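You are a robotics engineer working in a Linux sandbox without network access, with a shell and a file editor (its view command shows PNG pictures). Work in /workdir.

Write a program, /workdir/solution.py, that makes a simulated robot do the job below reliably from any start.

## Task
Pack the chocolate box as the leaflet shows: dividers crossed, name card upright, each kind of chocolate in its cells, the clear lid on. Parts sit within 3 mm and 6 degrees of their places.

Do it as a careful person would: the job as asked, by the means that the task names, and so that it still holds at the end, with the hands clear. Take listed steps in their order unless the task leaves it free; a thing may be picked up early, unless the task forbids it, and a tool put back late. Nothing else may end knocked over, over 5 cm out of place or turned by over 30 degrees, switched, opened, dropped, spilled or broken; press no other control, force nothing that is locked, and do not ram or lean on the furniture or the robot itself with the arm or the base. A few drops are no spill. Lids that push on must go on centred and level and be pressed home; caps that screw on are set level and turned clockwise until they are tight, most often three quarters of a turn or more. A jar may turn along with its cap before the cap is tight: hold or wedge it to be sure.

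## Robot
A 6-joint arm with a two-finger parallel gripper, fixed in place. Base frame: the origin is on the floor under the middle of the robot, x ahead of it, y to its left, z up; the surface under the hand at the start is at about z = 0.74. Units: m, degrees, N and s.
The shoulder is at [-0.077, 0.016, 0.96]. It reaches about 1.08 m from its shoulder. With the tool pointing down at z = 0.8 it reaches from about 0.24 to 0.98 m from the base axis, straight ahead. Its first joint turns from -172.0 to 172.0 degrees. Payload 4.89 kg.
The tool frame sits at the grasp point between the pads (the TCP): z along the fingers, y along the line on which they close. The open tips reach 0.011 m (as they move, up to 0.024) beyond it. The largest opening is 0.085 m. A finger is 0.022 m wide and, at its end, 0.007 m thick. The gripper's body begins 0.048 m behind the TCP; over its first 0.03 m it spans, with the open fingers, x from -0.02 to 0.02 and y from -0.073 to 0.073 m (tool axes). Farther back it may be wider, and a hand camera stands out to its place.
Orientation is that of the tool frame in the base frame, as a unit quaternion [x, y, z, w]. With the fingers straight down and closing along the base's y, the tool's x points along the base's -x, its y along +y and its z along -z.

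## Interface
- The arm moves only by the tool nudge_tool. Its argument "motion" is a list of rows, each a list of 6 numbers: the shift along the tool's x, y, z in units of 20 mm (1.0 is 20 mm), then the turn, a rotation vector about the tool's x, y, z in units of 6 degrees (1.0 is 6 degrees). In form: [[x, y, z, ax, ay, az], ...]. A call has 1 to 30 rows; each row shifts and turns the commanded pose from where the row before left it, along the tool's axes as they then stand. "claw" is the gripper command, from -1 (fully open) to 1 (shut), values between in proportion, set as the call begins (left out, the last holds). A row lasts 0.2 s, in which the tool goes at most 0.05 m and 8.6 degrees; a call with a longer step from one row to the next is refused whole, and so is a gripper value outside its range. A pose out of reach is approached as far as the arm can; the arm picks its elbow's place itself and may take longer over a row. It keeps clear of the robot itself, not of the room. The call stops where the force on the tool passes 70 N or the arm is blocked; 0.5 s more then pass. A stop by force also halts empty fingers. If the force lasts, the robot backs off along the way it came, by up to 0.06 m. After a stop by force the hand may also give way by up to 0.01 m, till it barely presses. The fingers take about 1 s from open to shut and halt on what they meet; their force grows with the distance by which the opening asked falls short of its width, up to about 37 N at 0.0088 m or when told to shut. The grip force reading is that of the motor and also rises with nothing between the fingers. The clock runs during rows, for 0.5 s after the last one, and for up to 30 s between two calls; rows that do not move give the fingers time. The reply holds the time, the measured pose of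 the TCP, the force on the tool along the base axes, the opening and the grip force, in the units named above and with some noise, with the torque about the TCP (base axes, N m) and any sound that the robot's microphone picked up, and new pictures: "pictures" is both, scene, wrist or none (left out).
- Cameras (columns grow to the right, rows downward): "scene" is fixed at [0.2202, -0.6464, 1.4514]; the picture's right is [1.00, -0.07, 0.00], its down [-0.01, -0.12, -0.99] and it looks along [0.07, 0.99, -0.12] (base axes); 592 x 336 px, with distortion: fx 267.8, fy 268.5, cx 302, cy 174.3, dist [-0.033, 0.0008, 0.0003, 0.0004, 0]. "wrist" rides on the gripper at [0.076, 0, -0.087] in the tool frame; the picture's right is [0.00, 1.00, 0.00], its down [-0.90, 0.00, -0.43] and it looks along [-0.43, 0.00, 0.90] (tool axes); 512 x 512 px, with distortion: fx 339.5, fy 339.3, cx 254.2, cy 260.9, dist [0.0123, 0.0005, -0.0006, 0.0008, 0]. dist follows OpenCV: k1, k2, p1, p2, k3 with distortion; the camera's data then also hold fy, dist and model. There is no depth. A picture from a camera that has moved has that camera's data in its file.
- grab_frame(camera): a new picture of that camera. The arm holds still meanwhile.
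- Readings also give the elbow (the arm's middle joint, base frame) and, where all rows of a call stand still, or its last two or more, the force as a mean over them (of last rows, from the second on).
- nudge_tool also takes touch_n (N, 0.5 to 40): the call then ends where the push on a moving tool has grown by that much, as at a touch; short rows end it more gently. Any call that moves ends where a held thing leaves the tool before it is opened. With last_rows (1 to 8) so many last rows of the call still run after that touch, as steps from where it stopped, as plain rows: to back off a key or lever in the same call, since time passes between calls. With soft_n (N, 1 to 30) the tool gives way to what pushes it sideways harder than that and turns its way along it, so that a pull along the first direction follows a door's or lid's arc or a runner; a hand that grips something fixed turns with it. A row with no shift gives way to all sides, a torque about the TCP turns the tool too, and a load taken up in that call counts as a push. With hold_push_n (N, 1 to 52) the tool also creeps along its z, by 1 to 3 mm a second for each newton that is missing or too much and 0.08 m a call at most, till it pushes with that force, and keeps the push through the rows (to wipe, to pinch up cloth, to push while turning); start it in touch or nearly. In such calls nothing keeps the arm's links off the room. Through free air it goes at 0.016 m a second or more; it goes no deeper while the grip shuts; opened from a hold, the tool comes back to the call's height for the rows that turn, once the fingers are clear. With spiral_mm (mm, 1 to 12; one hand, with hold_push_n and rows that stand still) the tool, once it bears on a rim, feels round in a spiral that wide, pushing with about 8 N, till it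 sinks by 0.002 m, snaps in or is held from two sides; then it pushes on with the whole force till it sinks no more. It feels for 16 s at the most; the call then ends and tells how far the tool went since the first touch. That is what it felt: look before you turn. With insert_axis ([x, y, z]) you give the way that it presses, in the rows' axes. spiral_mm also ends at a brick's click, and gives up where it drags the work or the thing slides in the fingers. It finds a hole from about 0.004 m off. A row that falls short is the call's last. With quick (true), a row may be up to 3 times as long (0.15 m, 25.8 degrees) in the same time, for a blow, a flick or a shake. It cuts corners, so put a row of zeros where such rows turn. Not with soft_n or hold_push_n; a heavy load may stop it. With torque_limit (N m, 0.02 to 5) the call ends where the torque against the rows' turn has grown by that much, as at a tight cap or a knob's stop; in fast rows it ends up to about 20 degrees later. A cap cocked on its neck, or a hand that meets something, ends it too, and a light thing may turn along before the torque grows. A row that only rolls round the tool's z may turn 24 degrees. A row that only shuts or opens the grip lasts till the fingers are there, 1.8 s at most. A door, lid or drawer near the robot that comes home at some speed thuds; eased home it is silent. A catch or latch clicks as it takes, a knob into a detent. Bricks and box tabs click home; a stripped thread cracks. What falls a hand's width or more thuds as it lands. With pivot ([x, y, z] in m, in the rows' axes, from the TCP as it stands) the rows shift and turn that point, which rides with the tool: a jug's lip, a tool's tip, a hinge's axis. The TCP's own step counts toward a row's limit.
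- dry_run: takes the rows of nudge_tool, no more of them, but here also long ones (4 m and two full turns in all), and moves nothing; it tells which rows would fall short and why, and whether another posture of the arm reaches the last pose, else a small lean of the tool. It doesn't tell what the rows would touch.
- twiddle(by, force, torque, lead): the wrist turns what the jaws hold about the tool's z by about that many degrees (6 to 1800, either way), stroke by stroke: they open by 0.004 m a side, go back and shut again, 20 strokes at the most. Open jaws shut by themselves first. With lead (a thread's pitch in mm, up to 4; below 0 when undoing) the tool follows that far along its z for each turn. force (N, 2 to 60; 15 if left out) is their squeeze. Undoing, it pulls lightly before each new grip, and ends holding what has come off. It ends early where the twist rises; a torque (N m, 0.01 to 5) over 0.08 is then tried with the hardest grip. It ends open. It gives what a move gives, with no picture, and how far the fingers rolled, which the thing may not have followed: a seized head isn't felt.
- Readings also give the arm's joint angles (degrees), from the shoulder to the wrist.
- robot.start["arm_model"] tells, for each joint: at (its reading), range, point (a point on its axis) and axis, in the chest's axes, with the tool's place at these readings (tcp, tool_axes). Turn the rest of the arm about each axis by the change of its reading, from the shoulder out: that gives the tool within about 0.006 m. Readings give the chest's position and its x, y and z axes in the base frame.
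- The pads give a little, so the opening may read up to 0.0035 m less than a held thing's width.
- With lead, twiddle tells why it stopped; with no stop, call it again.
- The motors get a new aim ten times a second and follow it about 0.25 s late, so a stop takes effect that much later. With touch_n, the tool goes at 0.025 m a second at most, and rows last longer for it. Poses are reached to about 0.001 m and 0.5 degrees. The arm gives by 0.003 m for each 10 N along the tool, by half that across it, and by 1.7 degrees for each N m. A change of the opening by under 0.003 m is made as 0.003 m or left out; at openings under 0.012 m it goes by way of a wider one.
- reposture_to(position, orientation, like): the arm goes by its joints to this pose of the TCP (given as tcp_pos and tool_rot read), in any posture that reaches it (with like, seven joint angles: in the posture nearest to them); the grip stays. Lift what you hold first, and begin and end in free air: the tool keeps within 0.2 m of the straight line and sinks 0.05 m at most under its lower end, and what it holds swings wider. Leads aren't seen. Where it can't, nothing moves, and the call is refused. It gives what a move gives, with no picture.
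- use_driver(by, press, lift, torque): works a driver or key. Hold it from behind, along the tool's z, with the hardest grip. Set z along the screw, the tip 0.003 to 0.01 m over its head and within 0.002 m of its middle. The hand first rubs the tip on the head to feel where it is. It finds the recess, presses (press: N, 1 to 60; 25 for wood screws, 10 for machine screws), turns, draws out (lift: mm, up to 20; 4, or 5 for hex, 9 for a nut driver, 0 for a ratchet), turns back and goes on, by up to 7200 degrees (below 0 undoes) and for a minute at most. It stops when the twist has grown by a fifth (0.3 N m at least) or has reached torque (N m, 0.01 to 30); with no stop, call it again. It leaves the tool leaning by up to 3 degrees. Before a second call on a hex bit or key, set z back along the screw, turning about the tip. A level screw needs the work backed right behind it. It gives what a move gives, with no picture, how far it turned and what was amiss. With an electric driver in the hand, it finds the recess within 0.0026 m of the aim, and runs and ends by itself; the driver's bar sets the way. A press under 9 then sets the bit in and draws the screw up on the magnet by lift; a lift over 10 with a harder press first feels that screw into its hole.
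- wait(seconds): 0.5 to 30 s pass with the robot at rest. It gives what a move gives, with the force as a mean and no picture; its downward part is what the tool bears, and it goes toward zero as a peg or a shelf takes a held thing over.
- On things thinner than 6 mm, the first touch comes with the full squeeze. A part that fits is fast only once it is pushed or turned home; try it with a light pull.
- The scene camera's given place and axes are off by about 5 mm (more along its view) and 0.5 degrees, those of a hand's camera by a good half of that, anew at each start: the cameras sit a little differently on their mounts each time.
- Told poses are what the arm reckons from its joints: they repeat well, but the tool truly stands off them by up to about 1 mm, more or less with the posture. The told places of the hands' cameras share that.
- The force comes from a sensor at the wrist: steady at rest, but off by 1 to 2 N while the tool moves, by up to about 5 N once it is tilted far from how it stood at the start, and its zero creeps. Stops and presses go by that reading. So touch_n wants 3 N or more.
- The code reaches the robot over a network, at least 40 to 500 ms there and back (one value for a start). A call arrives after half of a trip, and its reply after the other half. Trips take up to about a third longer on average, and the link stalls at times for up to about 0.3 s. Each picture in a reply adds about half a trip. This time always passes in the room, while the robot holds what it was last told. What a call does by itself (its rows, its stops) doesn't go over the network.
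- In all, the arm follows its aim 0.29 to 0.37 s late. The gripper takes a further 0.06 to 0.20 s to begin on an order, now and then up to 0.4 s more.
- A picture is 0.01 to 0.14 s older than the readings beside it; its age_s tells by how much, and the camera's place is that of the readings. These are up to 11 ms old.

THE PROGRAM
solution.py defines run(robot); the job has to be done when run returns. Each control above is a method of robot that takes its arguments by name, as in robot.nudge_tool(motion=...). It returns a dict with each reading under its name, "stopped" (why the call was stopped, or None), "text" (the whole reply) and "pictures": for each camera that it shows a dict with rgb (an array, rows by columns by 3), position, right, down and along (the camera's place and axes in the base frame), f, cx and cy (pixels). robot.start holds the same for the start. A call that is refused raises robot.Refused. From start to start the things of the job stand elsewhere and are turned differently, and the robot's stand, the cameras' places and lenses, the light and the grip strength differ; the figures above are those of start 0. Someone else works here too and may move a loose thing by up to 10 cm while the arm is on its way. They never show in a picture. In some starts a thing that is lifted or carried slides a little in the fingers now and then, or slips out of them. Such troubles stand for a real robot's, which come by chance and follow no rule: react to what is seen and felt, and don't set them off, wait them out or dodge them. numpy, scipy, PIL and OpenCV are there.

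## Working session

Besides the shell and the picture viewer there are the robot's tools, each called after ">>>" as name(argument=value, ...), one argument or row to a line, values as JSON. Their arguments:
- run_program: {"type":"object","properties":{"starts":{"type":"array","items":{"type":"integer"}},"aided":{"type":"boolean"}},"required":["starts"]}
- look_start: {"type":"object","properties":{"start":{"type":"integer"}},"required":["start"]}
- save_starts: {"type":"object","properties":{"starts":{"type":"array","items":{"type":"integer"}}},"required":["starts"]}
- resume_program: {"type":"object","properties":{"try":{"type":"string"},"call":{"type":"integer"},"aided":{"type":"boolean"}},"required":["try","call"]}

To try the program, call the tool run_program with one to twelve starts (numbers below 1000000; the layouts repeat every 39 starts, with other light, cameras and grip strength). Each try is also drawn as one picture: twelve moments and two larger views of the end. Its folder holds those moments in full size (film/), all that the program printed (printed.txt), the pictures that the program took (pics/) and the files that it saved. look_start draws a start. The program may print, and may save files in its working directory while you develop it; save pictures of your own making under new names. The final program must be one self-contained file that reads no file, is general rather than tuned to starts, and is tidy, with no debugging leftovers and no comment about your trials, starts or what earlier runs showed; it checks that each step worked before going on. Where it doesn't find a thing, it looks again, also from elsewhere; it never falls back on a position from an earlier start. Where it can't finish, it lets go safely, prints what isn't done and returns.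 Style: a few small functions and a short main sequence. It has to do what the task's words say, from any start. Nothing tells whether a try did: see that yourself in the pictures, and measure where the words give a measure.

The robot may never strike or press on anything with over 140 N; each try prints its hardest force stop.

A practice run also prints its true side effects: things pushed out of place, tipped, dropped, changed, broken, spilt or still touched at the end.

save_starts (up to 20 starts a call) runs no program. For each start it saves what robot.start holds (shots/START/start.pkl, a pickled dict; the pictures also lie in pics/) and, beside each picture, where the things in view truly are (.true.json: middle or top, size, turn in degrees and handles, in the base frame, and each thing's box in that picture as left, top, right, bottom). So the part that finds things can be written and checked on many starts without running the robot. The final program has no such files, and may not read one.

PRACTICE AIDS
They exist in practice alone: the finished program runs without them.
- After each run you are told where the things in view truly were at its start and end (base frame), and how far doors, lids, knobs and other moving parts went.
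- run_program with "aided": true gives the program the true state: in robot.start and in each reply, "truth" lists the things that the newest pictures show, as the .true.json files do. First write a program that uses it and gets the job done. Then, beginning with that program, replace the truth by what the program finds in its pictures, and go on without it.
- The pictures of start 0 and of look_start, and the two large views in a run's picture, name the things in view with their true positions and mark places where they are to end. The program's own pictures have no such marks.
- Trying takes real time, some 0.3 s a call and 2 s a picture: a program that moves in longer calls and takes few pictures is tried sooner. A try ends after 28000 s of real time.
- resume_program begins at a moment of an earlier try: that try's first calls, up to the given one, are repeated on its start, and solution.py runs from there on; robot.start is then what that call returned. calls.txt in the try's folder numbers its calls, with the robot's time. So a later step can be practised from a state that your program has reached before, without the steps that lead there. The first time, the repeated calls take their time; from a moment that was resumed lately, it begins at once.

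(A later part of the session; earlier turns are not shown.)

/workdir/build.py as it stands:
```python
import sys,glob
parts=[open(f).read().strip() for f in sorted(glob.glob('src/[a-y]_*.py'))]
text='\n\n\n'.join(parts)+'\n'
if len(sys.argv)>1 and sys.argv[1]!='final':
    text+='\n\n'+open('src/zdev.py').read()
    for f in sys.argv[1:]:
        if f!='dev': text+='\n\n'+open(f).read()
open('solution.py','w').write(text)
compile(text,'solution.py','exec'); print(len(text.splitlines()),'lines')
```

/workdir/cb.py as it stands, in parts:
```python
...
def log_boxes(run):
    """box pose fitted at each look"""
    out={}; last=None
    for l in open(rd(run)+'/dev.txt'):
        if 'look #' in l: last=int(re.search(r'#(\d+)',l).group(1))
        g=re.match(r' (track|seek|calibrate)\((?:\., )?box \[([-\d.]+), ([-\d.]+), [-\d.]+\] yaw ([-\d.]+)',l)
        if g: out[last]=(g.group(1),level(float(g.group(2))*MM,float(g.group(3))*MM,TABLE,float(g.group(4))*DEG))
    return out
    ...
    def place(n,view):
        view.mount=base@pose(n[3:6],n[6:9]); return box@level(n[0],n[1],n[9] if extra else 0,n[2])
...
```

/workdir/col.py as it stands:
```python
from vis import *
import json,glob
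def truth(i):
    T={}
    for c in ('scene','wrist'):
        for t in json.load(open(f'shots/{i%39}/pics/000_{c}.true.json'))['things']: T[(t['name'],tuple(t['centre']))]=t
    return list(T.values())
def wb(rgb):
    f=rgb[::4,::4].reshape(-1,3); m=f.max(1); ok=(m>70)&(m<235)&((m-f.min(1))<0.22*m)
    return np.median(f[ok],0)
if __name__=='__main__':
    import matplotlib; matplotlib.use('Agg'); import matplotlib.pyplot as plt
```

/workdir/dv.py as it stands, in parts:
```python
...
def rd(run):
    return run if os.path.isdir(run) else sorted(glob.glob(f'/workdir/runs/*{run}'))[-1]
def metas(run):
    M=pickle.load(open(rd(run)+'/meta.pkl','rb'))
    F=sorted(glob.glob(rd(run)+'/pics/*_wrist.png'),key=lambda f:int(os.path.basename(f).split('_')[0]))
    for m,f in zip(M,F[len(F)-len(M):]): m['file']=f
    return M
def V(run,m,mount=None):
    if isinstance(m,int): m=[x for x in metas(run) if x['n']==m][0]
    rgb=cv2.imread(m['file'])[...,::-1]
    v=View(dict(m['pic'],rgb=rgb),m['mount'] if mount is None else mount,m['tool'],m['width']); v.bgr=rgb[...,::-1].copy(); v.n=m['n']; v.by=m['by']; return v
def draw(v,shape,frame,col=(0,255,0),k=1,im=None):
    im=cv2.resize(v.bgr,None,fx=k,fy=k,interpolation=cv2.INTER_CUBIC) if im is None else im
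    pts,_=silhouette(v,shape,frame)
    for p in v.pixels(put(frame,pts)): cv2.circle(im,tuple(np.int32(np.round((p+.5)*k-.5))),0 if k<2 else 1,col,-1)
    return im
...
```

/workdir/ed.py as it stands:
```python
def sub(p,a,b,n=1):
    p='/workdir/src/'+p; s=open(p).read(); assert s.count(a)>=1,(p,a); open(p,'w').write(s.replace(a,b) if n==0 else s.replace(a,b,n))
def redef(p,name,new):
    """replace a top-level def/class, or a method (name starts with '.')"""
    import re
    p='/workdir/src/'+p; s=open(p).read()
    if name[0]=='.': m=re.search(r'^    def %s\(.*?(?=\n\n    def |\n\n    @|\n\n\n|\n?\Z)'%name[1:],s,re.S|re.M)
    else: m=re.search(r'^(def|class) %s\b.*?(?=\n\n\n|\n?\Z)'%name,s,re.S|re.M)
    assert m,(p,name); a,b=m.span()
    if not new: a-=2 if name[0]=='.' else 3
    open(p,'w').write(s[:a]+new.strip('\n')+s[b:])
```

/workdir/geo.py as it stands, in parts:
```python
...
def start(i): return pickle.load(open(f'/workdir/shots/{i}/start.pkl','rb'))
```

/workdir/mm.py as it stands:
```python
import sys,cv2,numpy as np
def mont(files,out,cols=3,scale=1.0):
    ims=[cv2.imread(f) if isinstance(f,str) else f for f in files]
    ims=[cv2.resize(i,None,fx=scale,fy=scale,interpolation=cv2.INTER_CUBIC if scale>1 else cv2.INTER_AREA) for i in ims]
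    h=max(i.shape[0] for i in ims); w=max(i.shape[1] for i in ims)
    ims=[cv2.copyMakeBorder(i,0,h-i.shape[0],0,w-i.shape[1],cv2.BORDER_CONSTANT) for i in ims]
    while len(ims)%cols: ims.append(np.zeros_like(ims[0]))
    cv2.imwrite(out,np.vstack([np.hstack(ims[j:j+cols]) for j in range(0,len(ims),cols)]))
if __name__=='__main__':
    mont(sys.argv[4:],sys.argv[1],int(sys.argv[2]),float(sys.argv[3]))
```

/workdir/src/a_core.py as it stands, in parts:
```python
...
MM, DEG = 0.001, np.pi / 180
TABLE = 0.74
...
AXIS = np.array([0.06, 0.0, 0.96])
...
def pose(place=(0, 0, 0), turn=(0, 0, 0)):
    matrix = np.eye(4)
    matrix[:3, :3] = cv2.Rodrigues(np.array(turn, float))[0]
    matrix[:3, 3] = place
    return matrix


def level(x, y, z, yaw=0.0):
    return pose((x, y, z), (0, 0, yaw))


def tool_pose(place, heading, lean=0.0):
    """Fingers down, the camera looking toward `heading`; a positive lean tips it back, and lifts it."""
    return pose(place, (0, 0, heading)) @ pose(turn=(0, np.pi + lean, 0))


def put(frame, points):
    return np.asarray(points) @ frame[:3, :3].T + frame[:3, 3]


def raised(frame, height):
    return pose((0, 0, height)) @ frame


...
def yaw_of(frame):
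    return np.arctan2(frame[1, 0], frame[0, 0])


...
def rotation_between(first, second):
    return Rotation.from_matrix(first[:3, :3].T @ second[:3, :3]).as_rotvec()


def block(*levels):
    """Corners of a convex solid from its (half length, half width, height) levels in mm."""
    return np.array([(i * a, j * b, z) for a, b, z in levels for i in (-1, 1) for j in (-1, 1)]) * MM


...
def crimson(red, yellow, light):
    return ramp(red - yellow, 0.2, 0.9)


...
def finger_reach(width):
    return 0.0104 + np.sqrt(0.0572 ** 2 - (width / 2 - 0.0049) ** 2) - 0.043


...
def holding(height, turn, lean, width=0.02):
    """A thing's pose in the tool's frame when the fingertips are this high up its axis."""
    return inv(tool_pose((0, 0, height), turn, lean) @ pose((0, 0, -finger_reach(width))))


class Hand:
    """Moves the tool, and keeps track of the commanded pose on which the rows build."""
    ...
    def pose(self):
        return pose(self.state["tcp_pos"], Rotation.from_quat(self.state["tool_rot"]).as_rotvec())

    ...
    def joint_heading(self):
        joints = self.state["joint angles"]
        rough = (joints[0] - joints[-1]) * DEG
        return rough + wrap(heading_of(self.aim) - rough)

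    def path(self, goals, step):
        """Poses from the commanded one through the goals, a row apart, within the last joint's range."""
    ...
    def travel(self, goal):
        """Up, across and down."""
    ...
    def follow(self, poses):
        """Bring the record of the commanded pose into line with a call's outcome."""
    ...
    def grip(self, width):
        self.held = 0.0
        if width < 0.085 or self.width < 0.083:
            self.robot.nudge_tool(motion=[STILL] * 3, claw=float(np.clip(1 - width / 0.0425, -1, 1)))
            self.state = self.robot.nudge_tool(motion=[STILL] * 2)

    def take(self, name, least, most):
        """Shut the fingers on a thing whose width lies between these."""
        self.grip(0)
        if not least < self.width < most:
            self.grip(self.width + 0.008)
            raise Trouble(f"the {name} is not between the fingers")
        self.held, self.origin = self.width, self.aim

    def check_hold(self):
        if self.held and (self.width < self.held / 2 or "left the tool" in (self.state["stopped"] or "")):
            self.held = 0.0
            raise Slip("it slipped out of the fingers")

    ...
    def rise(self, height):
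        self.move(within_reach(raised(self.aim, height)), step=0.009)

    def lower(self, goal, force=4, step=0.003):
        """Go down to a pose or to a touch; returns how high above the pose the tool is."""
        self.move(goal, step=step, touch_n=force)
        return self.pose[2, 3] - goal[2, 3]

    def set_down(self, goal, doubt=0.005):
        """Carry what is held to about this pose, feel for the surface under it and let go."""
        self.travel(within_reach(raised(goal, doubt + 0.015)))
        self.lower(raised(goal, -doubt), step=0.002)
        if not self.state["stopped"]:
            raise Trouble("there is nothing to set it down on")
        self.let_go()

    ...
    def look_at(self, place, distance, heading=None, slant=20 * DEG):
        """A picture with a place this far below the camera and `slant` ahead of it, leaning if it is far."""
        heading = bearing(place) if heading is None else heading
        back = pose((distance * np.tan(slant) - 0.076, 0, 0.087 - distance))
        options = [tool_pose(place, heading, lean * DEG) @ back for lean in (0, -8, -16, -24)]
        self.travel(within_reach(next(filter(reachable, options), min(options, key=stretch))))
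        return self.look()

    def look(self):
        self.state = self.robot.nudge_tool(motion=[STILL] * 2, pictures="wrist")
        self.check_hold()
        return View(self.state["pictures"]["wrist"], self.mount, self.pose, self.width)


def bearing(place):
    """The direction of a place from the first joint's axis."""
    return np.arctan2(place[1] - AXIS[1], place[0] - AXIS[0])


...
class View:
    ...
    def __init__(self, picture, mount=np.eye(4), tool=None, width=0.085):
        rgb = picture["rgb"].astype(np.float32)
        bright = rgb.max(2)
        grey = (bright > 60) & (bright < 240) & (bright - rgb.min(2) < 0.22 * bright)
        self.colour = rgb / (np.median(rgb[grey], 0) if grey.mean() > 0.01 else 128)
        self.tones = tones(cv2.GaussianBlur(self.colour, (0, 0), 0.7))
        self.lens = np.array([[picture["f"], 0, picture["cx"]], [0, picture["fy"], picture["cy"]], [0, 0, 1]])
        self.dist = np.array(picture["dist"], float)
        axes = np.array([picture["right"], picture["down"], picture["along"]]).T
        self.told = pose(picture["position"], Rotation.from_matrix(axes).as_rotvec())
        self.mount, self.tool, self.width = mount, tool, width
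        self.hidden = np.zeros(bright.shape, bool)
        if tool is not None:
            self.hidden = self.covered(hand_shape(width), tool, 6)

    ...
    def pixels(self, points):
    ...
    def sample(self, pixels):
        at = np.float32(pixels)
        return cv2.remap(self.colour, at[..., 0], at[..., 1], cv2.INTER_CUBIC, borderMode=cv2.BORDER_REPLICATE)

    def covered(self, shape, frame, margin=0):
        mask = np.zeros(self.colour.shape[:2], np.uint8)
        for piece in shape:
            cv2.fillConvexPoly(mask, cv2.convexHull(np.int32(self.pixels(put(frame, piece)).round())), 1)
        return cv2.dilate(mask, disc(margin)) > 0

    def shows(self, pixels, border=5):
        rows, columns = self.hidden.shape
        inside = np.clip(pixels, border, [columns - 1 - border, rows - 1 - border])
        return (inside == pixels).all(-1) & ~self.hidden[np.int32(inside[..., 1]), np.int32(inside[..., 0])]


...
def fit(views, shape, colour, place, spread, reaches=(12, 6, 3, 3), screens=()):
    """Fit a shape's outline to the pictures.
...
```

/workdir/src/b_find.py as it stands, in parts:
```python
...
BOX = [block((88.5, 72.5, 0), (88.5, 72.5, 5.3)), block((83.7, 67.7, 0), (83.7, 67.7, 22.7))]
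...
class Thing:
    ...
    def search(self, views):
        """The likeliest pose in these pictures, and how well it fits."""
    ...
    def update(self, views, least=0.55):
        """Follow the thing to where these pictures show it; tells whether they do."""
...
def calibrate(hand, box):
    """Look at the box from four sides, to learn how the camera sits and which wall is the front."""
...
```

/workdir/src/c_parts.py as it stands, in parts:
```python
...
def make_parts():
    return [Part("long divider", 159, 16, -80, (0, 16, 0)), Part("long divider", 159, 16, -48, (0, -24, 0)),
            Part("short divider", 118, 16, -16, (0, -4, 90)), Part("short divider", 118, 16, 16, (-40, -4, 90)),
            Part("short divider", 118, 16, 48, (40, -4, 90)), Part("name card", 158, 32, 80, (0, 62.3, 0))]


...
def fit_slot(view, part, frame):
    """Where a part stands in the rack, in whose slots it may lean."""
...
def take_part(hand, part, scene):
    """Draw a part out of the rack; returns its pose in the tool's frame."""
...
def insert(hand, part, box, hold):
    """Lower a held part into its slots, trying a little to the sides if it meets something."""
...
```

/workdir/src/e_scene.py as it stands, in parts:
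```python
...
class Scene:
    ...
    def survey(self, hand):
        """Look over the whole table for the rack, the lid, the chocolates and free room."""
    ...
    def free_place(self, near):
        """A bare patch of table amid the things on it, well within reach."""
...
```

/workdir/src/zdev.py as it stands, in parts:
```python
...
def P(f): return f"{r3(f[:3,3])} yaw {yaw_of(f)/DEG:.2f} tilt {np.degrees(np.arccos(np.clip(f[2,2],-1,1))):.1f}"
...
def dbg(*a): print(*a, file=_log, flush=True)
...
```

```bash
cd /workdir && cat > t23.py <<'E'
from cb import *
ims=[]
for s,n in ((117,576),(103,505),(102,569)):
    run=f'017_start{s}'; B=log_boxes(run); prev=max(k for k in B if k<n); v=V(run,n)
    im=draw(v,BOX,B[prev][1],(0,255,0),1); im=draw(v,BOX,B[n][1],(255,255,0),1,im); ims.append(im)
mont(ims,'tmp/m.png',3,1)
E
python t23.py; for s in 100 102 103 104 108 111 112 113 114 115 116 117; do echo $s $(grep -A14 "^ take_lid(" runs/017_start$s/dev.txt | grep -m1 "fit(box" | sed 's/.*(6, 3, 3)) ->//' | cut -c1-70) $(grep -A14 "^ take_lid(" runs/017_start$s/dev.txt | grep -m1 "fit(box" | cut -c9-45) $(grep -A14 "^ take_lid(" runs/017_start$s/dev.txt | grep -m1 "^ lower" | awk '{print $(NF-1)}') $(grep hold_push runs/017_start$s/dev.txt | tail -1 | cut -c40-100); done
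```

```text
100 ([225.6, 539.7, 740.0] yaw -8.66 tilt 0.0, 0.7286) [0.0s] [225.2, 539.5, 740.0] yaw -8.54 tilt 0.0082 tcp [0.2265, 0.5402, 0.8082] F [-1.2, -1.1, 18.9] w 0.016 g 3
102 ([415.9, 605.7, 740.0] yaw -4.10 tilt 0.0, 0.7337) [0.0s] [413.6, 605.6, 740.0] yaw -4.19 tilt 0.0049 tcp [0.417, 0.6069, 0.8087] F [-6.3, -1.4, 18.6] w 0.016 g 23
103 ([541.8, 502.4, 740.0] yaw -36.57 tilt 0.0, 0.7861) [0.0s] [539.6, 504.0, 740.0] yaw -36.49 til 0.0192
104 ([423.0, 593.9, 740.0] yaw 3.82 tilt 0.0, 0.7817) [0.0s] [422.9, 594.0, 740.0] yaw 3.89 tilt 0.0029 tcp [0.4236, 0.5938, 0.8081] F [-0.5, -0.8, 18.0] w 0.016 g 2
108 ([421.5, 607.1, 740.0] yaw 0.37 tilt 0.0, 0.7551) [0.0s] [421.6, 607.0, 740.0] yaw 0.39 tilt 0.0029 tcp [0.4226, 0.6061, 0.8082] F [-1.2, -4.5, 18.6] w 0.016 g 2
111 ([321.4, 616.8, 740.0] yaw -0.07 tilt 0.0, 0.7959) [0.0s] [319.9, 616.9, 740.0] yaw -0.09 tilt 0.0028 tcp [0.3213, 0.6177, 0.8075] F [-1.6, -5.0, 17.7] w 0.0158 g
112 ([781.9, 19.9, 740.0] yaw -89.56 tilt 0.0, 0.7424) [0.0s] [782.0, 21.6, 740.0] yaw -89.41 tilt 0.0047 tcp [0.7829, 0.0191, 0.809] F [-5.0, 1.9, 19.0] w 0.016 g 24.
113 ([458.8, 600.9, 740.0] yaw -6.94 tilt 0.0, 0.7760) [0.0s] [457.0, 601.3, 740.0] yaw -7.21 tilt 0.0029 tcp [0.4582, 0.6011, 0.8077] F [-2.9, -2.5, 19.7] w 0.0158 g
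114 ([421.4, 603.0, 740.0] yaw 0.33 tilt 0.0, 0.6667) [0.0s] [420.2, 603.0, 740.0] yaw 0.27 tilt 0.0029 tcp [0.4227, 0.6034, 0.8083] F [-3.3, -3.3, 18.9] w 0.016 g 3
115 ([319.0, 607.6, 740.0] yaw 5.00 tilt 0.0, 0.8653) [0.0s] [315.8, 607.4, 740.0] yaw 5.30 tilt 0.0055 tcp [0.3189, 0.6073, 0.8078] F [-4.7, -2.4, 20.2] w 0.0161 g
116 ([370.1, 604.1, 740.0] yaw 0.37 tilt 0.0, 0.7035) [0.0s] [369.8, 604.5, 740.0] yaw 0.34 tilt 0.0031 tcp [0.3705, 0.6046, 0.8077] F [-1.3, 0.1, 17.6] w 0.016 g 41
117 ([398.0, 651.1, 740.0] yaw -9.94 tilt 0.0, 0.7897) [0.0s] [395.2, 652.0, 740.0] yaw -9.93 tilt 0.0066
```

View /workdir/tmp/m.png

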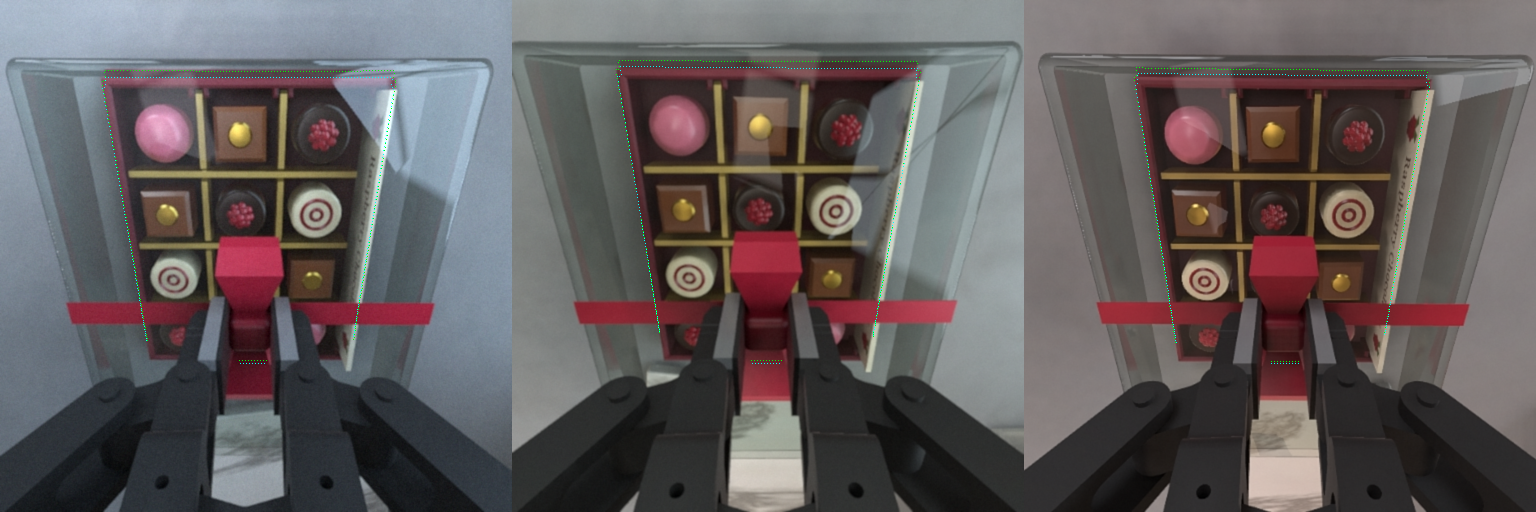

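```bash
cd /workdir && grep -A14 "#155 \|#219 " runs/017_start100/dev.txt | grep -v "claw\|fit(" | cut -c1-170; python dv.py 017_start100 3 1 160 224 $(grep -A12 "#155 " runs/017_start100/dev.txt | grep -o "look #[0-9]*" | sed -n 2p | cut -c7-); cp tmp/m.png tmp/a.png; python dv.py 017_start112 3 1 174 461 $(grep -A300 "#456 " runs/017_start112/dev.txt | grep -o "look #[0-9]*" | sed -n 2p | cut -c7-); python -c "
import cv2,numpy as np; cv2.imwrite('tmp/m.png',np.vstack([cv2.imread('tmp/a.png'),cv2.imread('tmp/m.png')]))"
```

```text
   #155 nudge_tool {} tcp [0.0499, 0.614, 0.8551] F [-0.4, -0.6, 0.5] w 0.0 g 30.3 STOP stopped in row 5: the held thing left the tool; the commanded pose is now the meas
 insert TROUBLE it slipped out of the fingers
 fit_part TROUBLE it slipped out of the fingers
 free_hand(.) -> None [0.0s]
  look #160 by look_at t=314.9
 seek(., box [225.2, 538.5, 740.0] yaw -8.54 tilt 0.0) -> . [0.1s]
 in_place(., short divider, box [225.2, 538.5, 740.0] yaw -8.54 tilt 0.0) -> False [0.0s]
  look #162 by look_at t=318.7
 seek(., rack [12.4, 616.6, 740.0] yaw -7.85 tilt 0.0) -> . [0.1s]
  look #166 by take_part t=327.5
 fit_slot(., short divider, [14.6, 632.4, 748.0] yaw -7.85 tilt 0.0) -> ([14.6, 633.8, 748.0] yaw -8.16 tilt 0.0, 0.9867) [0.2s]
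--
   #219 nudge_tool {} tcp [0.1748, 0.6288, 0.8546] F [-0.6, -0.3, 0.1] w 0.0 g 27.7 STOP stopped in row 7: the held thing left the tool; the commanded pose is now the mea
 insert TROUBLE it slipped out of the fingers
 fit_part TROUBLE it slipped out of the fingers
 free_hand(.) -> None [0.0s]
  look #224 by look_at t=432.4
 seek(., box [225.5, 539.6, 740.0] yaw -8.57 tilt 0.0) -> . [0.1s]
 in_place(., name card, box [225.5, 539.6, 740.0] yaw -8.57 tilt 0.0) -> True [0.0s]
  look #226 by look_at t=434.6
 seek(., box [225.5, 539.6, 740.0] yaw -8.58 tilt 0.0) -> . [0.1s]
 in_place(., name card, box [225.5, 539.6, 740.0] yaw -8.58 tilt 0.0) -> True [0.0s]
 fit_part(., ., name card) -> None [0.2s]
  look #228 by look_at t=436.8
```

View /workdir/tmp/m.png

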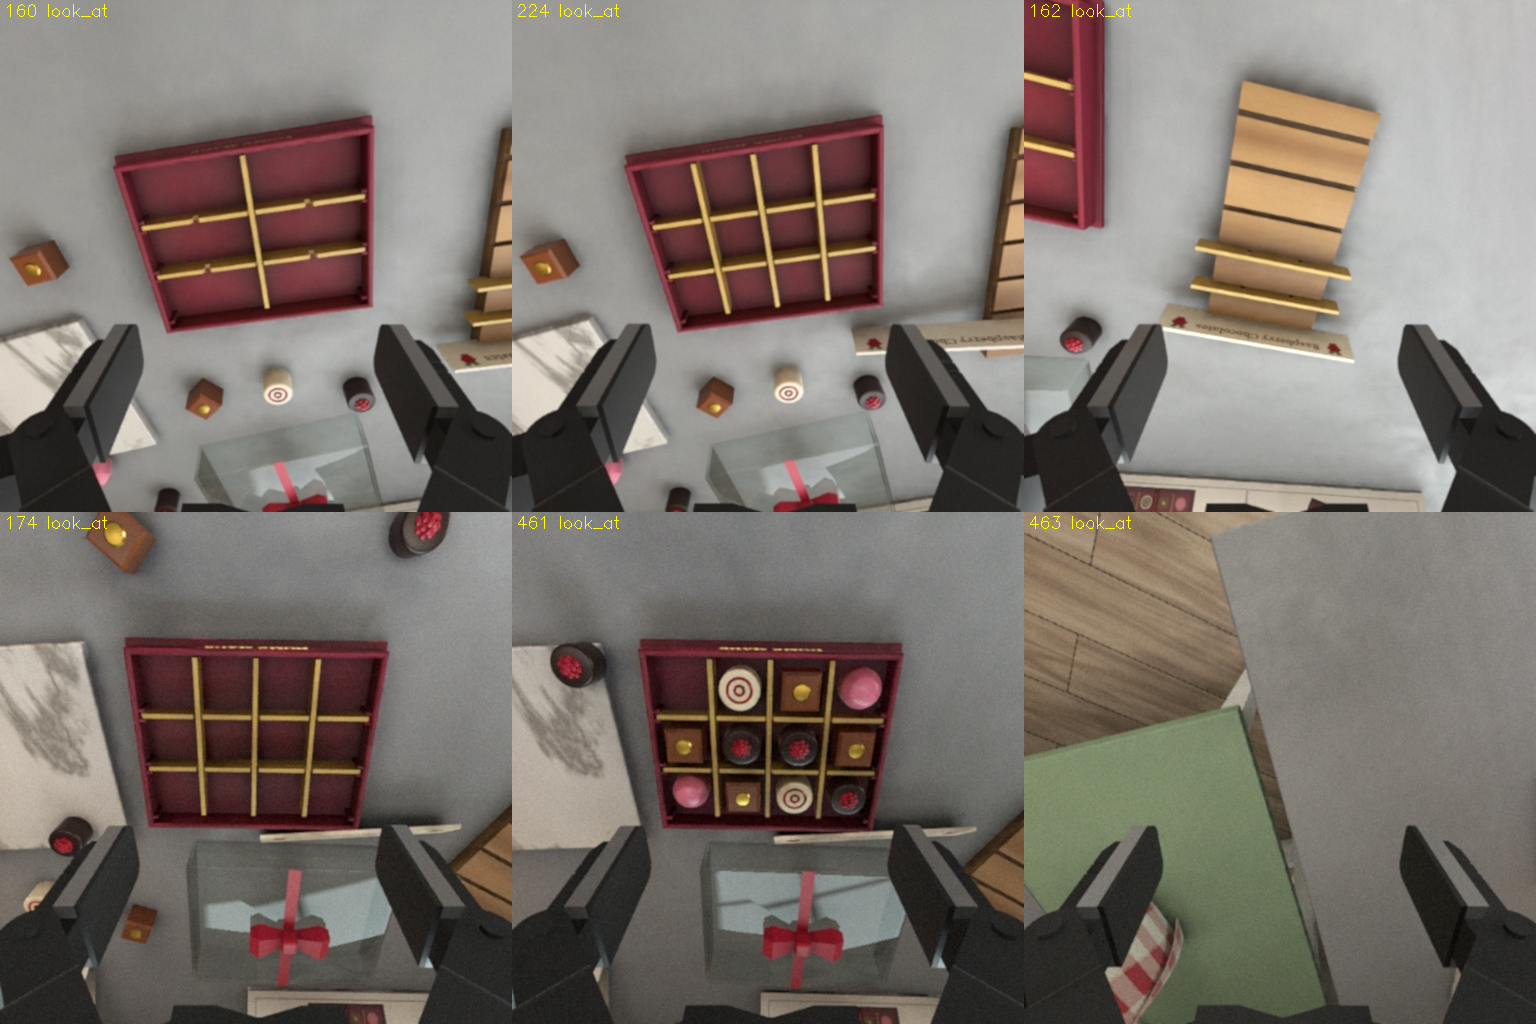

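```bash
cd /workdir
cat > e3.py <<'E'
from ed import *
redef('a_core.py','.move','''
    def send(self, poses, **options):
        rows = [[*map(float, (inv(a) @ b)[:3, 3] / 0.02), *map(float, rotation_between(a, b) / (6 * DEG))]
                for a, b in zip(poses, poses[1:])]
        self.state = self.robot.nudge_tool(motion=rows, **options)
        self.follow(poses)
        return self.state["stopped"]

    def move(self, *goals, step=0.035, **options):
        """Go through the goals; returns why the tool stopped early, or None."""
        poses = self.path(goals, step)
        for first in range(0, len(poses) - 1, 30):
            stopped = self.send(poses[first:first + 31], **options)
            self.check_hold()
            if stopped:
                return stopped
        return None

    def swivel(self, goal):
        """Turn the tool on the spot by the shortest way, carrying on after a stop."""
        for _ in range(2):
            turn = rotation_between(self.aim, goal)
            if not self.send([self.aim @ pose(turn=turn * part) for part in np.linspace(0, 1, 17)]):
                return
''')
E
python e3.py && cat > tmp/T1.py <<'E'
def TEST(robot):
    print([(j['at'], j['range']) for j in robot.start['arm_model']['joints']] if 'joints' in robot.start['arm_model'] else robot.start['arm_model'])
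    hand = Hand(robot); scene = Scene(hand.pose[:3, 3])
    calibrate(hand, scene.box); scene.survey(hand)
    patch = scene.free_place(scene.box.pose[:3, 3]); way = bearing(patch); print('patch', patch)
    for r, z, side, hd in ((.55,.32,1,90),(.62,.32,1,90),(.62,.32,-1,-90),(.5,.25,1,-90)):
        hand.travel(tool_pose(put(level(*AXIS[:2], TABLE, way), (r, 0, z)), way + hd * DEG))
        print(r, z, side, hd, robot.dry_run(motion=[[0,0,0,side*7/6,0,0]]*16)['text'][:300])
    for part, tilt in ((scene.parts[0], 30), (scene.parts[2], -30), (scene.parts[5], 30), (scene.parts[5], -30)):
        if part.taken:
            hold = holding(part.height - .008, 0, 0); hand.grip(.018); tool = stood @ inv(hold)
            tool = min((tool, tool @ level(0,0,0,np.pi)), key=roll_of)
            hand.travel(raised(tool, .03)); hand.lower(tool); hand.take('x', .001, .006); hand.rise(.03)
        else: hold = take_part(hand, part, scene)
        base = level(*patch[:2], TABLE, way + np.pi / 2)
        end = base @ pose(turn=(tilt * DEG, 0, 0)) @ inv(hold)
        hand.set_down(raised(end, .001)); hand.grip(.085)
        views = [hand.look_at(patch * (1,1,0) + (0,0,TABLE), .17, way + t * DEG, 12 * DEG) for t in (-25, 25)]
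        flat = base @ pose((0, -np.sign(tilt) * .003, .0015), (np.sign(tilt) * np.pi / 2, 0, 0))
        n, m = fit(views, part.shape, part.colour, lambda n, _: flat @ pose(n[:3], n[3:]), [.01]*3+[.02,.1,.02], (30, 14, 6, 3))
        flat = flat @ pose(n[:3], n[3:]); print(part.name, P(flat), m); dbg('FLAT', views[0].n, views[1].n, flat.tolist())
        mid = put(flat, (0, 0, part.height / 2)); w = part.height
        tool = tool_pose((*mid[:2], TABLE + finger_reach(w) + .0003), yaw_of(flat))
        tool = min((tool, tool @ level(0,0,0,np.pi)), key=roll_of)
        side = 1 if tool[:3, 1] @ flat[:3, 2] < 0 else -1
        hand.grip(w + .01); hand.travel(raised(tool, .02)); print(' lower', hand.lower(raised(tool, -.002), 4, .0015)); hand.rise(.0005)
        hand.take('edges', w - .004, w + .003); print(' width', hand.width); hand.rise(.03)
        up = tool_pose(put(level(*AXIS[:2], TABLE, way), (.62, 0, .32)), way + side * np.pi / 2)
        hand.travel(up); hand.look()
        hand.swivel(up @ pose(turn=(side * 112 * DEG, 0, 0))); print(' ', hand.state['stopped'], hand.state['joint angles'], hand.state['elbow'])
        hand.grip(w + .006); hand.look(); hand.take('faces', .001, .006); hand.look(); print(' width', hand.width)
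        hand.swivel(up); hand.look()
        end = tool_pose((*patch[:2], TABLE + finger_reach(.003)), way + side * np.pi / 2)
        hand.set_down(end); hand.grip(.085); stood = level(*patch[:2], TABLE, way + np.pi / 2)
        for t in (0, 180): hand.look_at(stood[:3, 3], .15, way + min(t, 140) * DEG, 40 * DEG)
        if not part.is_card:
            hold = holding(part.height - .008, 0, 0); hand.grip(.018); tool = stood @ inv(hold)
            tool = min((tool, tool @ level(0,0,0,np.pi)), key=roll_of)
            hand.travel(raised(tool, .03)); hand.lower(tool); hand.take('x', .001, .006); hand.rise(.03)
            insert(hand, part, scene.box, inv(tool) @ stood) if part is scene.parts[0] else hand.set_down(scene.box.pose @ level(0,-.02,.03) @ inv(hold), .02)
E
python build.py tmp/T1.py
```

```text
1424 lines
```

>>> run_program(
  starts=[113],
)

```text
start 113: the program crashed; ended at 163 s after 71 calls; force stops 0; side effects: none; picture: runs/018_start113/film.png
truly, at the start (base frame, m): chocolate box middle [0.457, 0.6, 0.751], turned -8.0 degrees; long divider middle [0.188, 0.511, 0.756], turned -16.0 degrees; long divider middle [0.196, 0.542, 0.756], turned -16.0 degrees; short divider middle [0.205, 0.572, 0.756], turned -16.0 degrees; short divider middle [0.214, 0.603, 0.756], turned -16.0 degrees; short divider middle [0.222, 0.634, 0.756], turned -16.0 degrees; name card middle [0.231, 0.665, 0.764], turned -16.0 degrees; dark chocolate middle [0.42, 0.374, 0.754], turned -40.0 degrees; dark chocolate middle [0.519, 0.387, 0.754], turned -120.0 degrees; dark chocolate middle [0.666, 0.736, 0.754], turned -149.0 degrees; dark chocolate middle [0.615, 0.646, 0.764], turned 20.0 degrees; milk chocolate middle [0.715, 0.598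, 0.761], turned -24.0 degrees; milk chocolate middle [0.605, 0.714, 0.751], turned 172.0 degrees; milk chocolate middle [0.521, 0.483, 0.751], turned 39.0 degrees; milk chocolate middle [0.857, 0.62, 0.751], turned -87.0 degrees; pink chocolate middle [0.623, 0.415, 0.752], turned -161.0 degrees
truly, at the end (base frame, m): chocolate box middle [0.457, 0.6, 0.751], turned -8.0 degrees; long divider middle [0.329, 0.492, 0.748], turned 152.0 degrees; long divider middle [0.201, 0.549, 0.756], turned -12.0 degrees; short divider middle [0.207, 0.58, 0.756], turned -13.0 degrees; short divider middle [0.215, 0.612, 0.756], turned -13.0 degrees; short divider middle [0.222, 0.643, 0.756], turned -13.0 degrees; name card middle [0.229, 0.674, 0.764], turned -13.0 degrees; dark chocolate middle [0.42, 0.374, 0.754], turned -40.0 degrees; dark chocolate middle [0.519, 0.387, 0.754], turned -120.0 degrees; dark chocolate middle [0.666, 0.736, 0.754], turned -149.0 degrees; dark chocolate middle [0.615, 0.646, 0.764], turned 20.0 degrees; milk chocolate middle [0.715, 0.598, 0.761], turned -24.0 degrees; milk chocolate middle [0.605, 0.714, 0.751], turned 172.0 degrees; milk chocolate middle [0.521, 0.483, 0.751], turned 39.0 degrees; milk chocolate middle [0.857, 0.62, 0.751], turned -87.0 degrees; pink chocolate middle [0.623, 0.415, 0.752], turned -161.0 degrees
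{'at': [46.14, -0.08, 0.0, 113.79, 113.63, 89.95, 46.09], 'range': [[-170.0, 170.0], [-95.0, 112.0], [0.0, 0.0], [2.0, 164.0], [-66.0, 273.0], [-170.0, 170.0], [-175.0, 175.0]], 'point': [[0.06, 0.0, 0.0], [-0.0395, 0.0956, 0.0], [-0.0395, 0.0956, 0.0], [0.0545, 0.0044, 0.425], [0.3032, 0.2632, 0.2674], [0.2117, 0.3512, 0.2674], [0.2808, 0.4233, 0.1672]], 'axis': [[0.0, 0.0, 1.0], [-0.721, 0.6929, 0.0], [0.0, 0.0, 0.0], [-0.721, 0.6929, 0.0], [0.721, -0.6929, 0.0], [-0.6929, -0.721, 0.0015], [-0.0016, -0.0005, -1.0]], 'slides': [False, False, False, False, False, False, False], 'tcp': [0.2806, 0.4232, 0.0252], 'tool_axes': [[-1.0, -0.0008, 0.0016], [-0.0008, 1.0, -0.0005], [-0.0016, -0.0005, -1.0]]}
patch [0.32214704 0.4795021  0.74      ]
0.55 0.32 1 90 would fall short: row 15, 16 (row 15: joint 4 at its end (1 is at the shoulder); short by 0.0 m and 5.0 degrees; another posture of the arm reaches the last pose)
0.62 0.32 1 90 would fall short: row 16 (row 16: joint 4 at its end (1 is at the shoulder); short by 0.0 m and 5.0 degrees; another posture of the arm reaches the last pose)
0.62 0.32 -1 -90 would fall short: row 16 (row 16: joint 4 at its end (1 is at the shoulder); short by 0.0 m and 5.0 degrees; another posture of the arm reaches the last pose)
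0.5 0.25 1 -90 every row is in reach
long divider [311.6, 491.4, 710.1] yaw 151.56 tilt 90.3 0.8405172413793104
 lower 0.0028840652707146086
Traceback (most recent call last):
  File "solution.py", line 1382, in run
    (globals().get('TEST') or _run)(_Robot(robot))
    ~~~~~~~~~~~~~~~~~~~~~~~~~~~~~~~^^^^^^^^^^^^^^^
  File "solution.py", line 1411, in TEST
    hand.take('edges', w - .004, w + .003); print(' width', hand.width); hand.rise(.03)
    ~~~~~~~~~^^^^^^^^^^^^^^^^^^^^^^^^^^^^^
  File "solution.py", line 279, in take
    raise Trouble(f"the {name} is not between the fingers")
<run_path>.Trouble: the edges is not between the fingers
```

```bash
cd /workdir && tail -32 runs/018_start113/dev.txt | grep -v "^ fit(" | cut -c1-210; python dv.py 018_start113 3 1 $(grep -o "look #[0-9]*" runs/018_start113/dev.txt | tail -3 | cut -c7-)
```

```text
  look #29 by look_at t=70.6
 seek(., lid [456.9, 779.1, 740.0] yaw -0.39 tilt 0.0) -> . [0.1s]
  look #31 by look_at t=76.9
 seek(., rack [209.2, 587.3, 740.0] yaw -15.65 tilt 0.0) -> . [0.1s]
  look #41 by look_at t=100.0
 seek(., rack [209.0, 587.6, 740.0] yaw -15.65 tilt 0.0) -> . [0.1s]
   #42 nudge_tool {'claw': 0.576} tcp [0.2056, 0.5727, 0.9032] F [0.4, -0.2, 0.1] w 0.018 g 0.0 STOP None []
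  look #45 by take_part t=108.6
 fit_slot(., long divider, [187.4, 510.6, 748.0] yaw -15.65 tilt 0.0) -> ([187.6, 511.0, 748.0] yaw -15.63 tilt 0.0, 0.9756) [0.3s]
  look #47 by take_part t=111.0
 fit_slot(., long divider, [187.6, 511.0, 748.0] yaw -15.63 tilt 0.0) -> ([187.5, 510.9, 748.0] yaw -15.64 tilt 0.0, 0.9731) [0.2s]
   #48 nudge_tool {'touch_n': 6} tcp [0.1877, 0.5112, 0.7801] F [0.1, 0.0, 1.0] w 0.018 g 0.0 STOP None []
 lower(., [187.5, 510.9, 780.4] yaw 164.36 tilt 180.0, 6, 0.0040) -> -0.0003 [0.0s]
   #49 nudge_tool {'claw': 1.0} tcp [0.1877, 0.5111, 0.7801] F [-0.2, -0.1, 1.2] w 0.0029 g 37.6 STOP None []
 take_part(., long divider, .) -> [0.3, 0.0, 32.1] yaw 180.00 tilt 180.0 [0.9s]
   #53 nudge_tool {'touch_n': 4} tcp [0.3298, 0.4937, 0.7688] F [0.7, -1.0, 1.6] w 0.0032 g 37.9 STOP stopped in row 12: the force on the tool changed by as much as was asked; the commanded pose now lies on the
 lower(., [329.6, 493.7, 763.8] yaw -28.67 tilt 150.0) -> 0.0050 [0.0s]
   #54 nudge_tool {'claw': 0.713} tcp [0.3298, 0.4937, 0.7688] F [0.6, -0.8, 0.3] w 0.0119 g 0.0 STOP None []
   #57 nudge_tool {'claw': -1.0} tcp [0.3296, 0.4936, 0.8042] F [0.3, -0.8, -0.4] w 0.0853 g 0.1 STOP None []
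  look #60 by look_at t=141.0
  look #62 by look_at t=144.7
FLAT 60 62 [[-0.8792817607859829, 0.0025960258351351217, 0.47629491473137187, 0.3116449469661734], [0.47630195196959746, 0.0043957382308741424, 0.8792707933483046, 0.49142621072431203], [0.00018894192975637346,
   #63 nudge_tool {'claw': 0.388} tcp [0.3252, 0.519, 0.8232] F [-0.2, -0.7, 0.3] w 0.0263 g 0.0 STOP None []
   #66 nudge_tool {'touch_n': 4} tcp [0.3157, 0.4981, 0.7657] F [0.0, -0.5, 0.4] w 0.0263 g 0.0 STOP stopped in row 15: the force on the tool changed by as much as was asked; the commanded pose now lies on the 
 lower(., [315.5, 498.5, 762.8] yaw 151.56 tilt 180.0, 4, 0.0015) -> 0.0029 [0.0s]
   #68 nudge_tool {'claw': 1.0} tcp [0.3158, 0.4982, 0.7658] F [-0.1, -0.7, 0.4] w 0.0029 g 37.6 STOP None []
   #70 nudge_tool {'claw': 0.744} tcp [0.3158, 0.4982, 0.7658] F [0.0, -0.5, 0.3] w 0.0108 g 0.1 STOP None []
```

View /workdir/tmp/m.png

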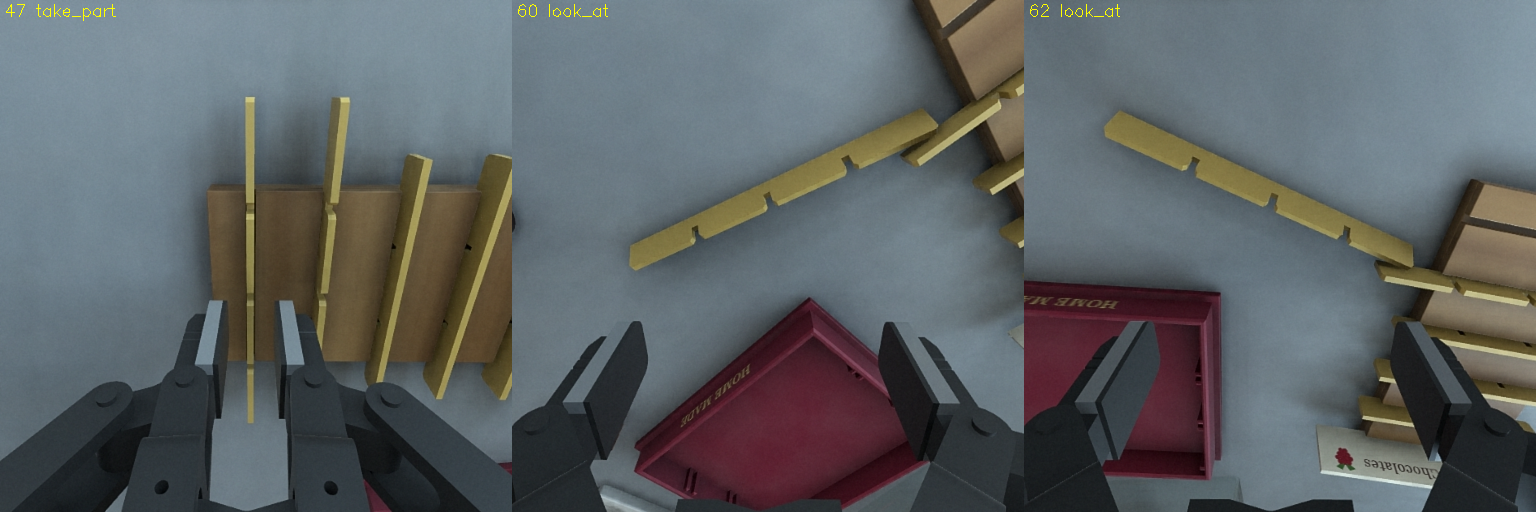

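```bash
cd /workdir && cat > t24.py <<'E'
from cb import *
ims=[]
def rect(v,frame,y,L,H):
    x,z=np.meshgrid(np.arange(-L/2-6,L/2+6,.125),np.arange(H+4,-4,-.125))
    im=np.uint8(np.clip(v.sample(v.pixels(put(frame,np.stack([x,x*0+y,z],-1)*MM)))[...,::-1]*128,0,255)).copy()
    for t in range(-80,81,10): cv2.line(im,(int((t+L/2+6)*8),0),(int((t+L/2+6)*8),8),(0,255,0))
    for t in range(0,33,4): cv2.line(im,(0,int((H+4-t)*8)),(12,int((H+4-t)*8)),(0,255,0))
    return im
for run in ('017_start113','017_start108'):
    L=[l for l in open(rd(run)+'/dev.txt')]
    i=[k for k,l in enumerate(L) if l.startswith(' fit_slot(., name card')][-1]
    g=re.search(r'-> \(\[([-\d.]+), ([-\d.]+), ([-\d.]+)\] yaw ([-\d.]+)',L[i]); f=level(*[float(g.group(k))*MM for k in(1,2,3)],float(g.group(4))*DEG)
    best={}
    for m in metas(run):
        if m['n']>175: break
        eye=put(inv(f),m['pic']['position']); s=np.sign(eye[1]); q=abs(eye[1])/norm(eye)**2
        v=V(run,m,metas(run)[-1]['mount'])
        if v.shows(v.pixels(put(f,[(x,0,.02) for x in(-.07,0,.07)]))).all() and q>best.get(s,(0,))[0]: best[s]=(q,v)
    for s,(q,v) in best.items(): print(run,s,v.n,q); ims.append(rect(v,f,1.5*s,158,32))
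cv2.imwrite('tmp/m.png',np.vstack(ims))
E
python t24.py
```

```text
017_start113 -1.0 33 1.9464416452126794
017_start113 1.0 154 0.0012821236569506272
017_start108 -1.0 33 1.945458949561423
```

View /workdir/tmp/m.png

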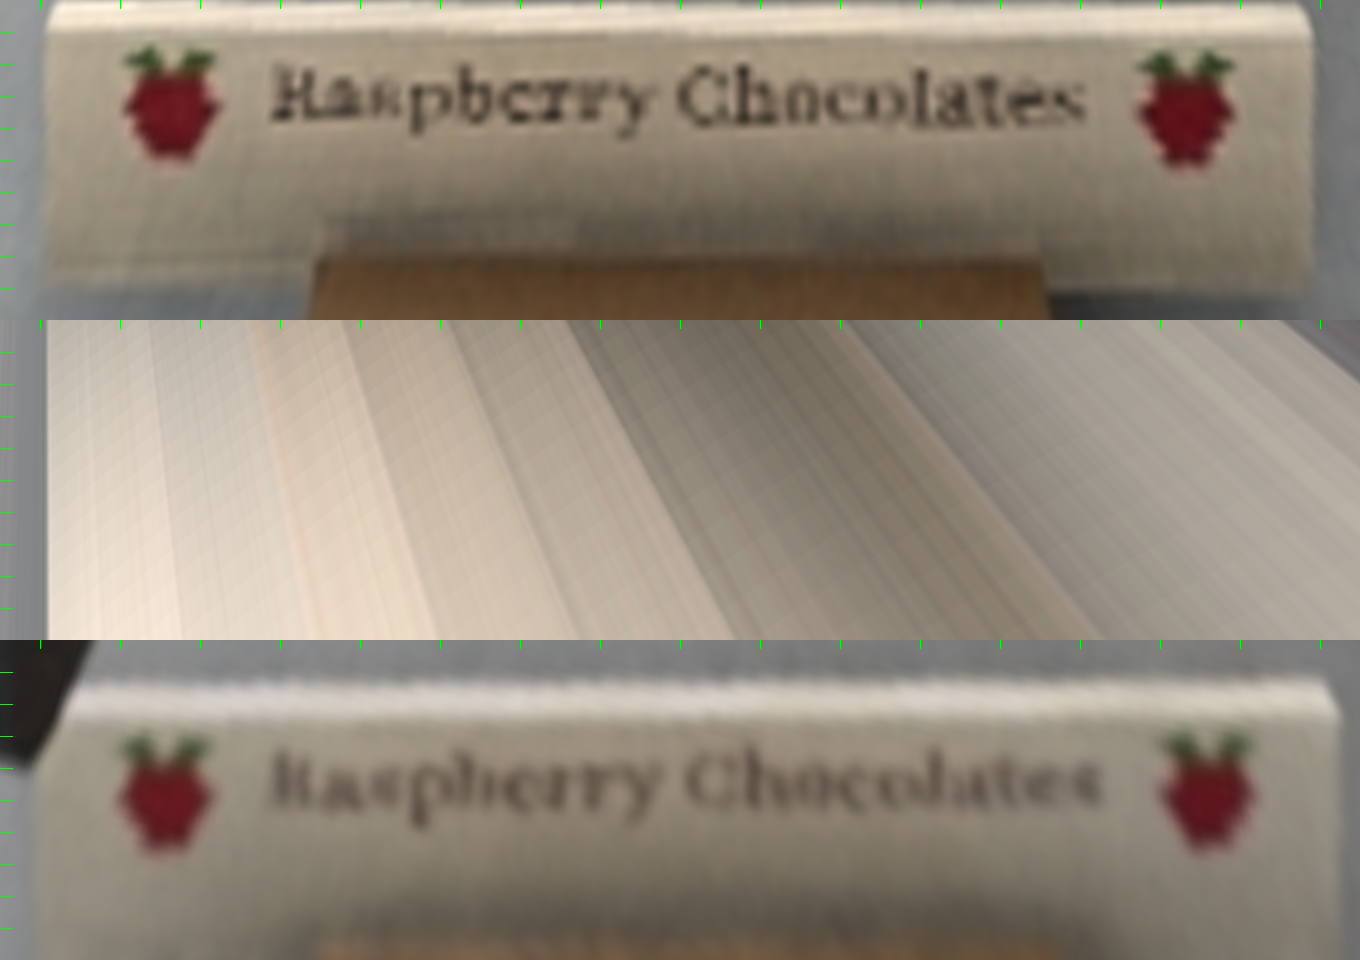

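```bash
cd /workdir && cat > t25.py <<'E'
from cb import *
card=make_parts()[-1]
def score(v,box):
    top=[block((79,1.5,20),(79,1.5,32))]; below=[block((85,1.5,0),(85,1.5,26))]
    n,m=fit([v],top,ivory,lambda n,_: box@card.place@level(*n),(.002,.001,.001),(5,3),below)
    return m,norm(n)/MM
def one(s):
    run=f'017_start{s}'; B=log_boxes(run); out=[]; last=None; k=0
    for l in open(rd(run)+'/dev.txt'):
        if 'look #' in l: last=int(re.search(r'#(\d+)',l).group(1))
        if l.startswith(' in_place'):
            out.append(('card' in l,*np.round(score(V(run,last),B[last][1]),2)))
    M=[m for m in metas(run) if m['by']=='hover']; v=V(run,M[-1]); c=crimson(*v.tones)>.8
    r,y,l=v.tones; rib=c&(np.arange(512)[:,None]>300)&(np.arange(512)[:,None]<322); 
    v2=V(run,last); c2=crimson(*v2.tones)>.8; r2,y2,l2=v2.tones; bx=v2.covered(BOX,B[last][1])&c2
    t=f'rib red {np.percentile(r[rib],[25,50,90]).round(2)} light {np.percentile(l[rib],[25,50,90]).round(2)} box red {np.percentile(r2[bx],[50,90,99]).round(2)} light {np.percentile(l2[bx],[50,90,99]).round(2)}'
    return s,max(o[1] for o in out if not o[0]),[(float(o[1]),float(o[2])) for o in out if o[0]],t
if __name__=='__main__':
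    for o in Pool(2).map(one,[100,102,103,104,108,111,112,113,114,115,116,117]): print(*o)
E
python t25.py
```

```text
multiprocessing.pool.RemoteTraceback: 
"""
Traceback (most recent call last):
  File "/workdir/t25.py", line 15, in one
    v2=V(run,last); c2=crimson(*v2.tones)>.8; r2,y2,l2=v2.tones; bx=v2.covered(BOX,B[last][1])&c2
                                                                                   ~^^^^^^
KeyError: 607
"""

The above exception was the direct cause of the following exception:

Traceback (most recent call last):
  File "/workdir/t25.py", line 19, in <module>
    for o in Pool(2).map(one,[100,102,103,104,108,111,112,113,114,115,116,117]): print(*o)
             ~~~~~~~~~~~^^^^^^^^^^^^^^^^^^^^^^^^^^^^^^^^^^^^^^^^^^^^^^^^^^^^^^^
KeyError: 607
```

```bash
cd /workdir && sed -i "s/v2=V(run,last);/last=[k for k in B if B[k][0]=='seek'][3]; v2=V(run,last);/" t25.py && python t25.py
```

```text
100 0.0 [(0.0, 0.0), (0.0, 0.0)] rib red [1.18 1.29 1.42] light [-0.06  0.17  0.36] box red [0.73 1.03 1.15] light [-0.26 -0.11 -0.01]
102 0.0 [(1.0, 0.93)] rib red [0.98 1.07 1.24] light [-0.14  0.05  0.26] box red [0.75 1.04 1.2 ] light [-0.38 -0.07  0.04]
103 0.0 [(1.0, 0.69)] rib red [0.98 1.1  1.31] light [-0.09  0.12  0.36] box red [0.74 0.97 1.21] light [-0.47 -0.26 -0.09]
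104 0.0 [(1.0, 0.29)] rib red [0.95 1.1  1.24] light [-0.3   0.15  0.42] box red [0.75 1.03 1.22] light [-0.47 -0.18  0.08]
108 0.33 [(1.0, 0.93)] rib red [1.12 1.2  1.32] light [-0.18 -0.    0.16] box red [0.81 0.97 1.11] light [-0.6  -0.17  0.06]
111 0.51 [(1.0, 0.48)] rib red [1.15 1.22 1.41] light [-0.01  0.15  0.29] box red [0.78 1.02 1.21] light [-0.39 -0.12  0.09]
112 0.34 [(0.25, 3.8), (0.26, 3.92)] rib red [1.02 1.16 1.35] light [-0.06  0.17  0.3 ] box red [0.74 1.17 1.49] light [-0.37 -0.11  0.06]
113 0.0 [(1.0, 0.79)] rib red [1.3  1.37 1.49] light [-0.13  0.14  0.34] box red [0.77 0.95 1.14] light [-0.42 -0.18  0.08]
114 0.0 [(1.0, 0.86)] rib red [0.99 1.11 1.32] light [-0.19  0.13  0.35] box red [0.72 0.98 1.17] light [-0.34 -0.06  0.09]
115 0.0 [(1.0, 1.01)] rib red [1.2  1.3  1.38] light [-0.02  0.24  0.38] box red [0.81 0.97 1.09] light [-0.45 -0.16  0.13]
116 0.0 [(1.0, 0.61)] rib red [1.22 1.35 1.45] light [-0.02  0.15  0.32] box red [0.89 1.11 1.36] light [-0.48 -0.18  0.06]
117 0.06 [(1.0, 0.98)] rib red [1.19 1.3  1.44] light [-0.13  0.09  0.24] box red [0.8  0.99 1.1 ] light [-0.5  -0.16  0.12]
```

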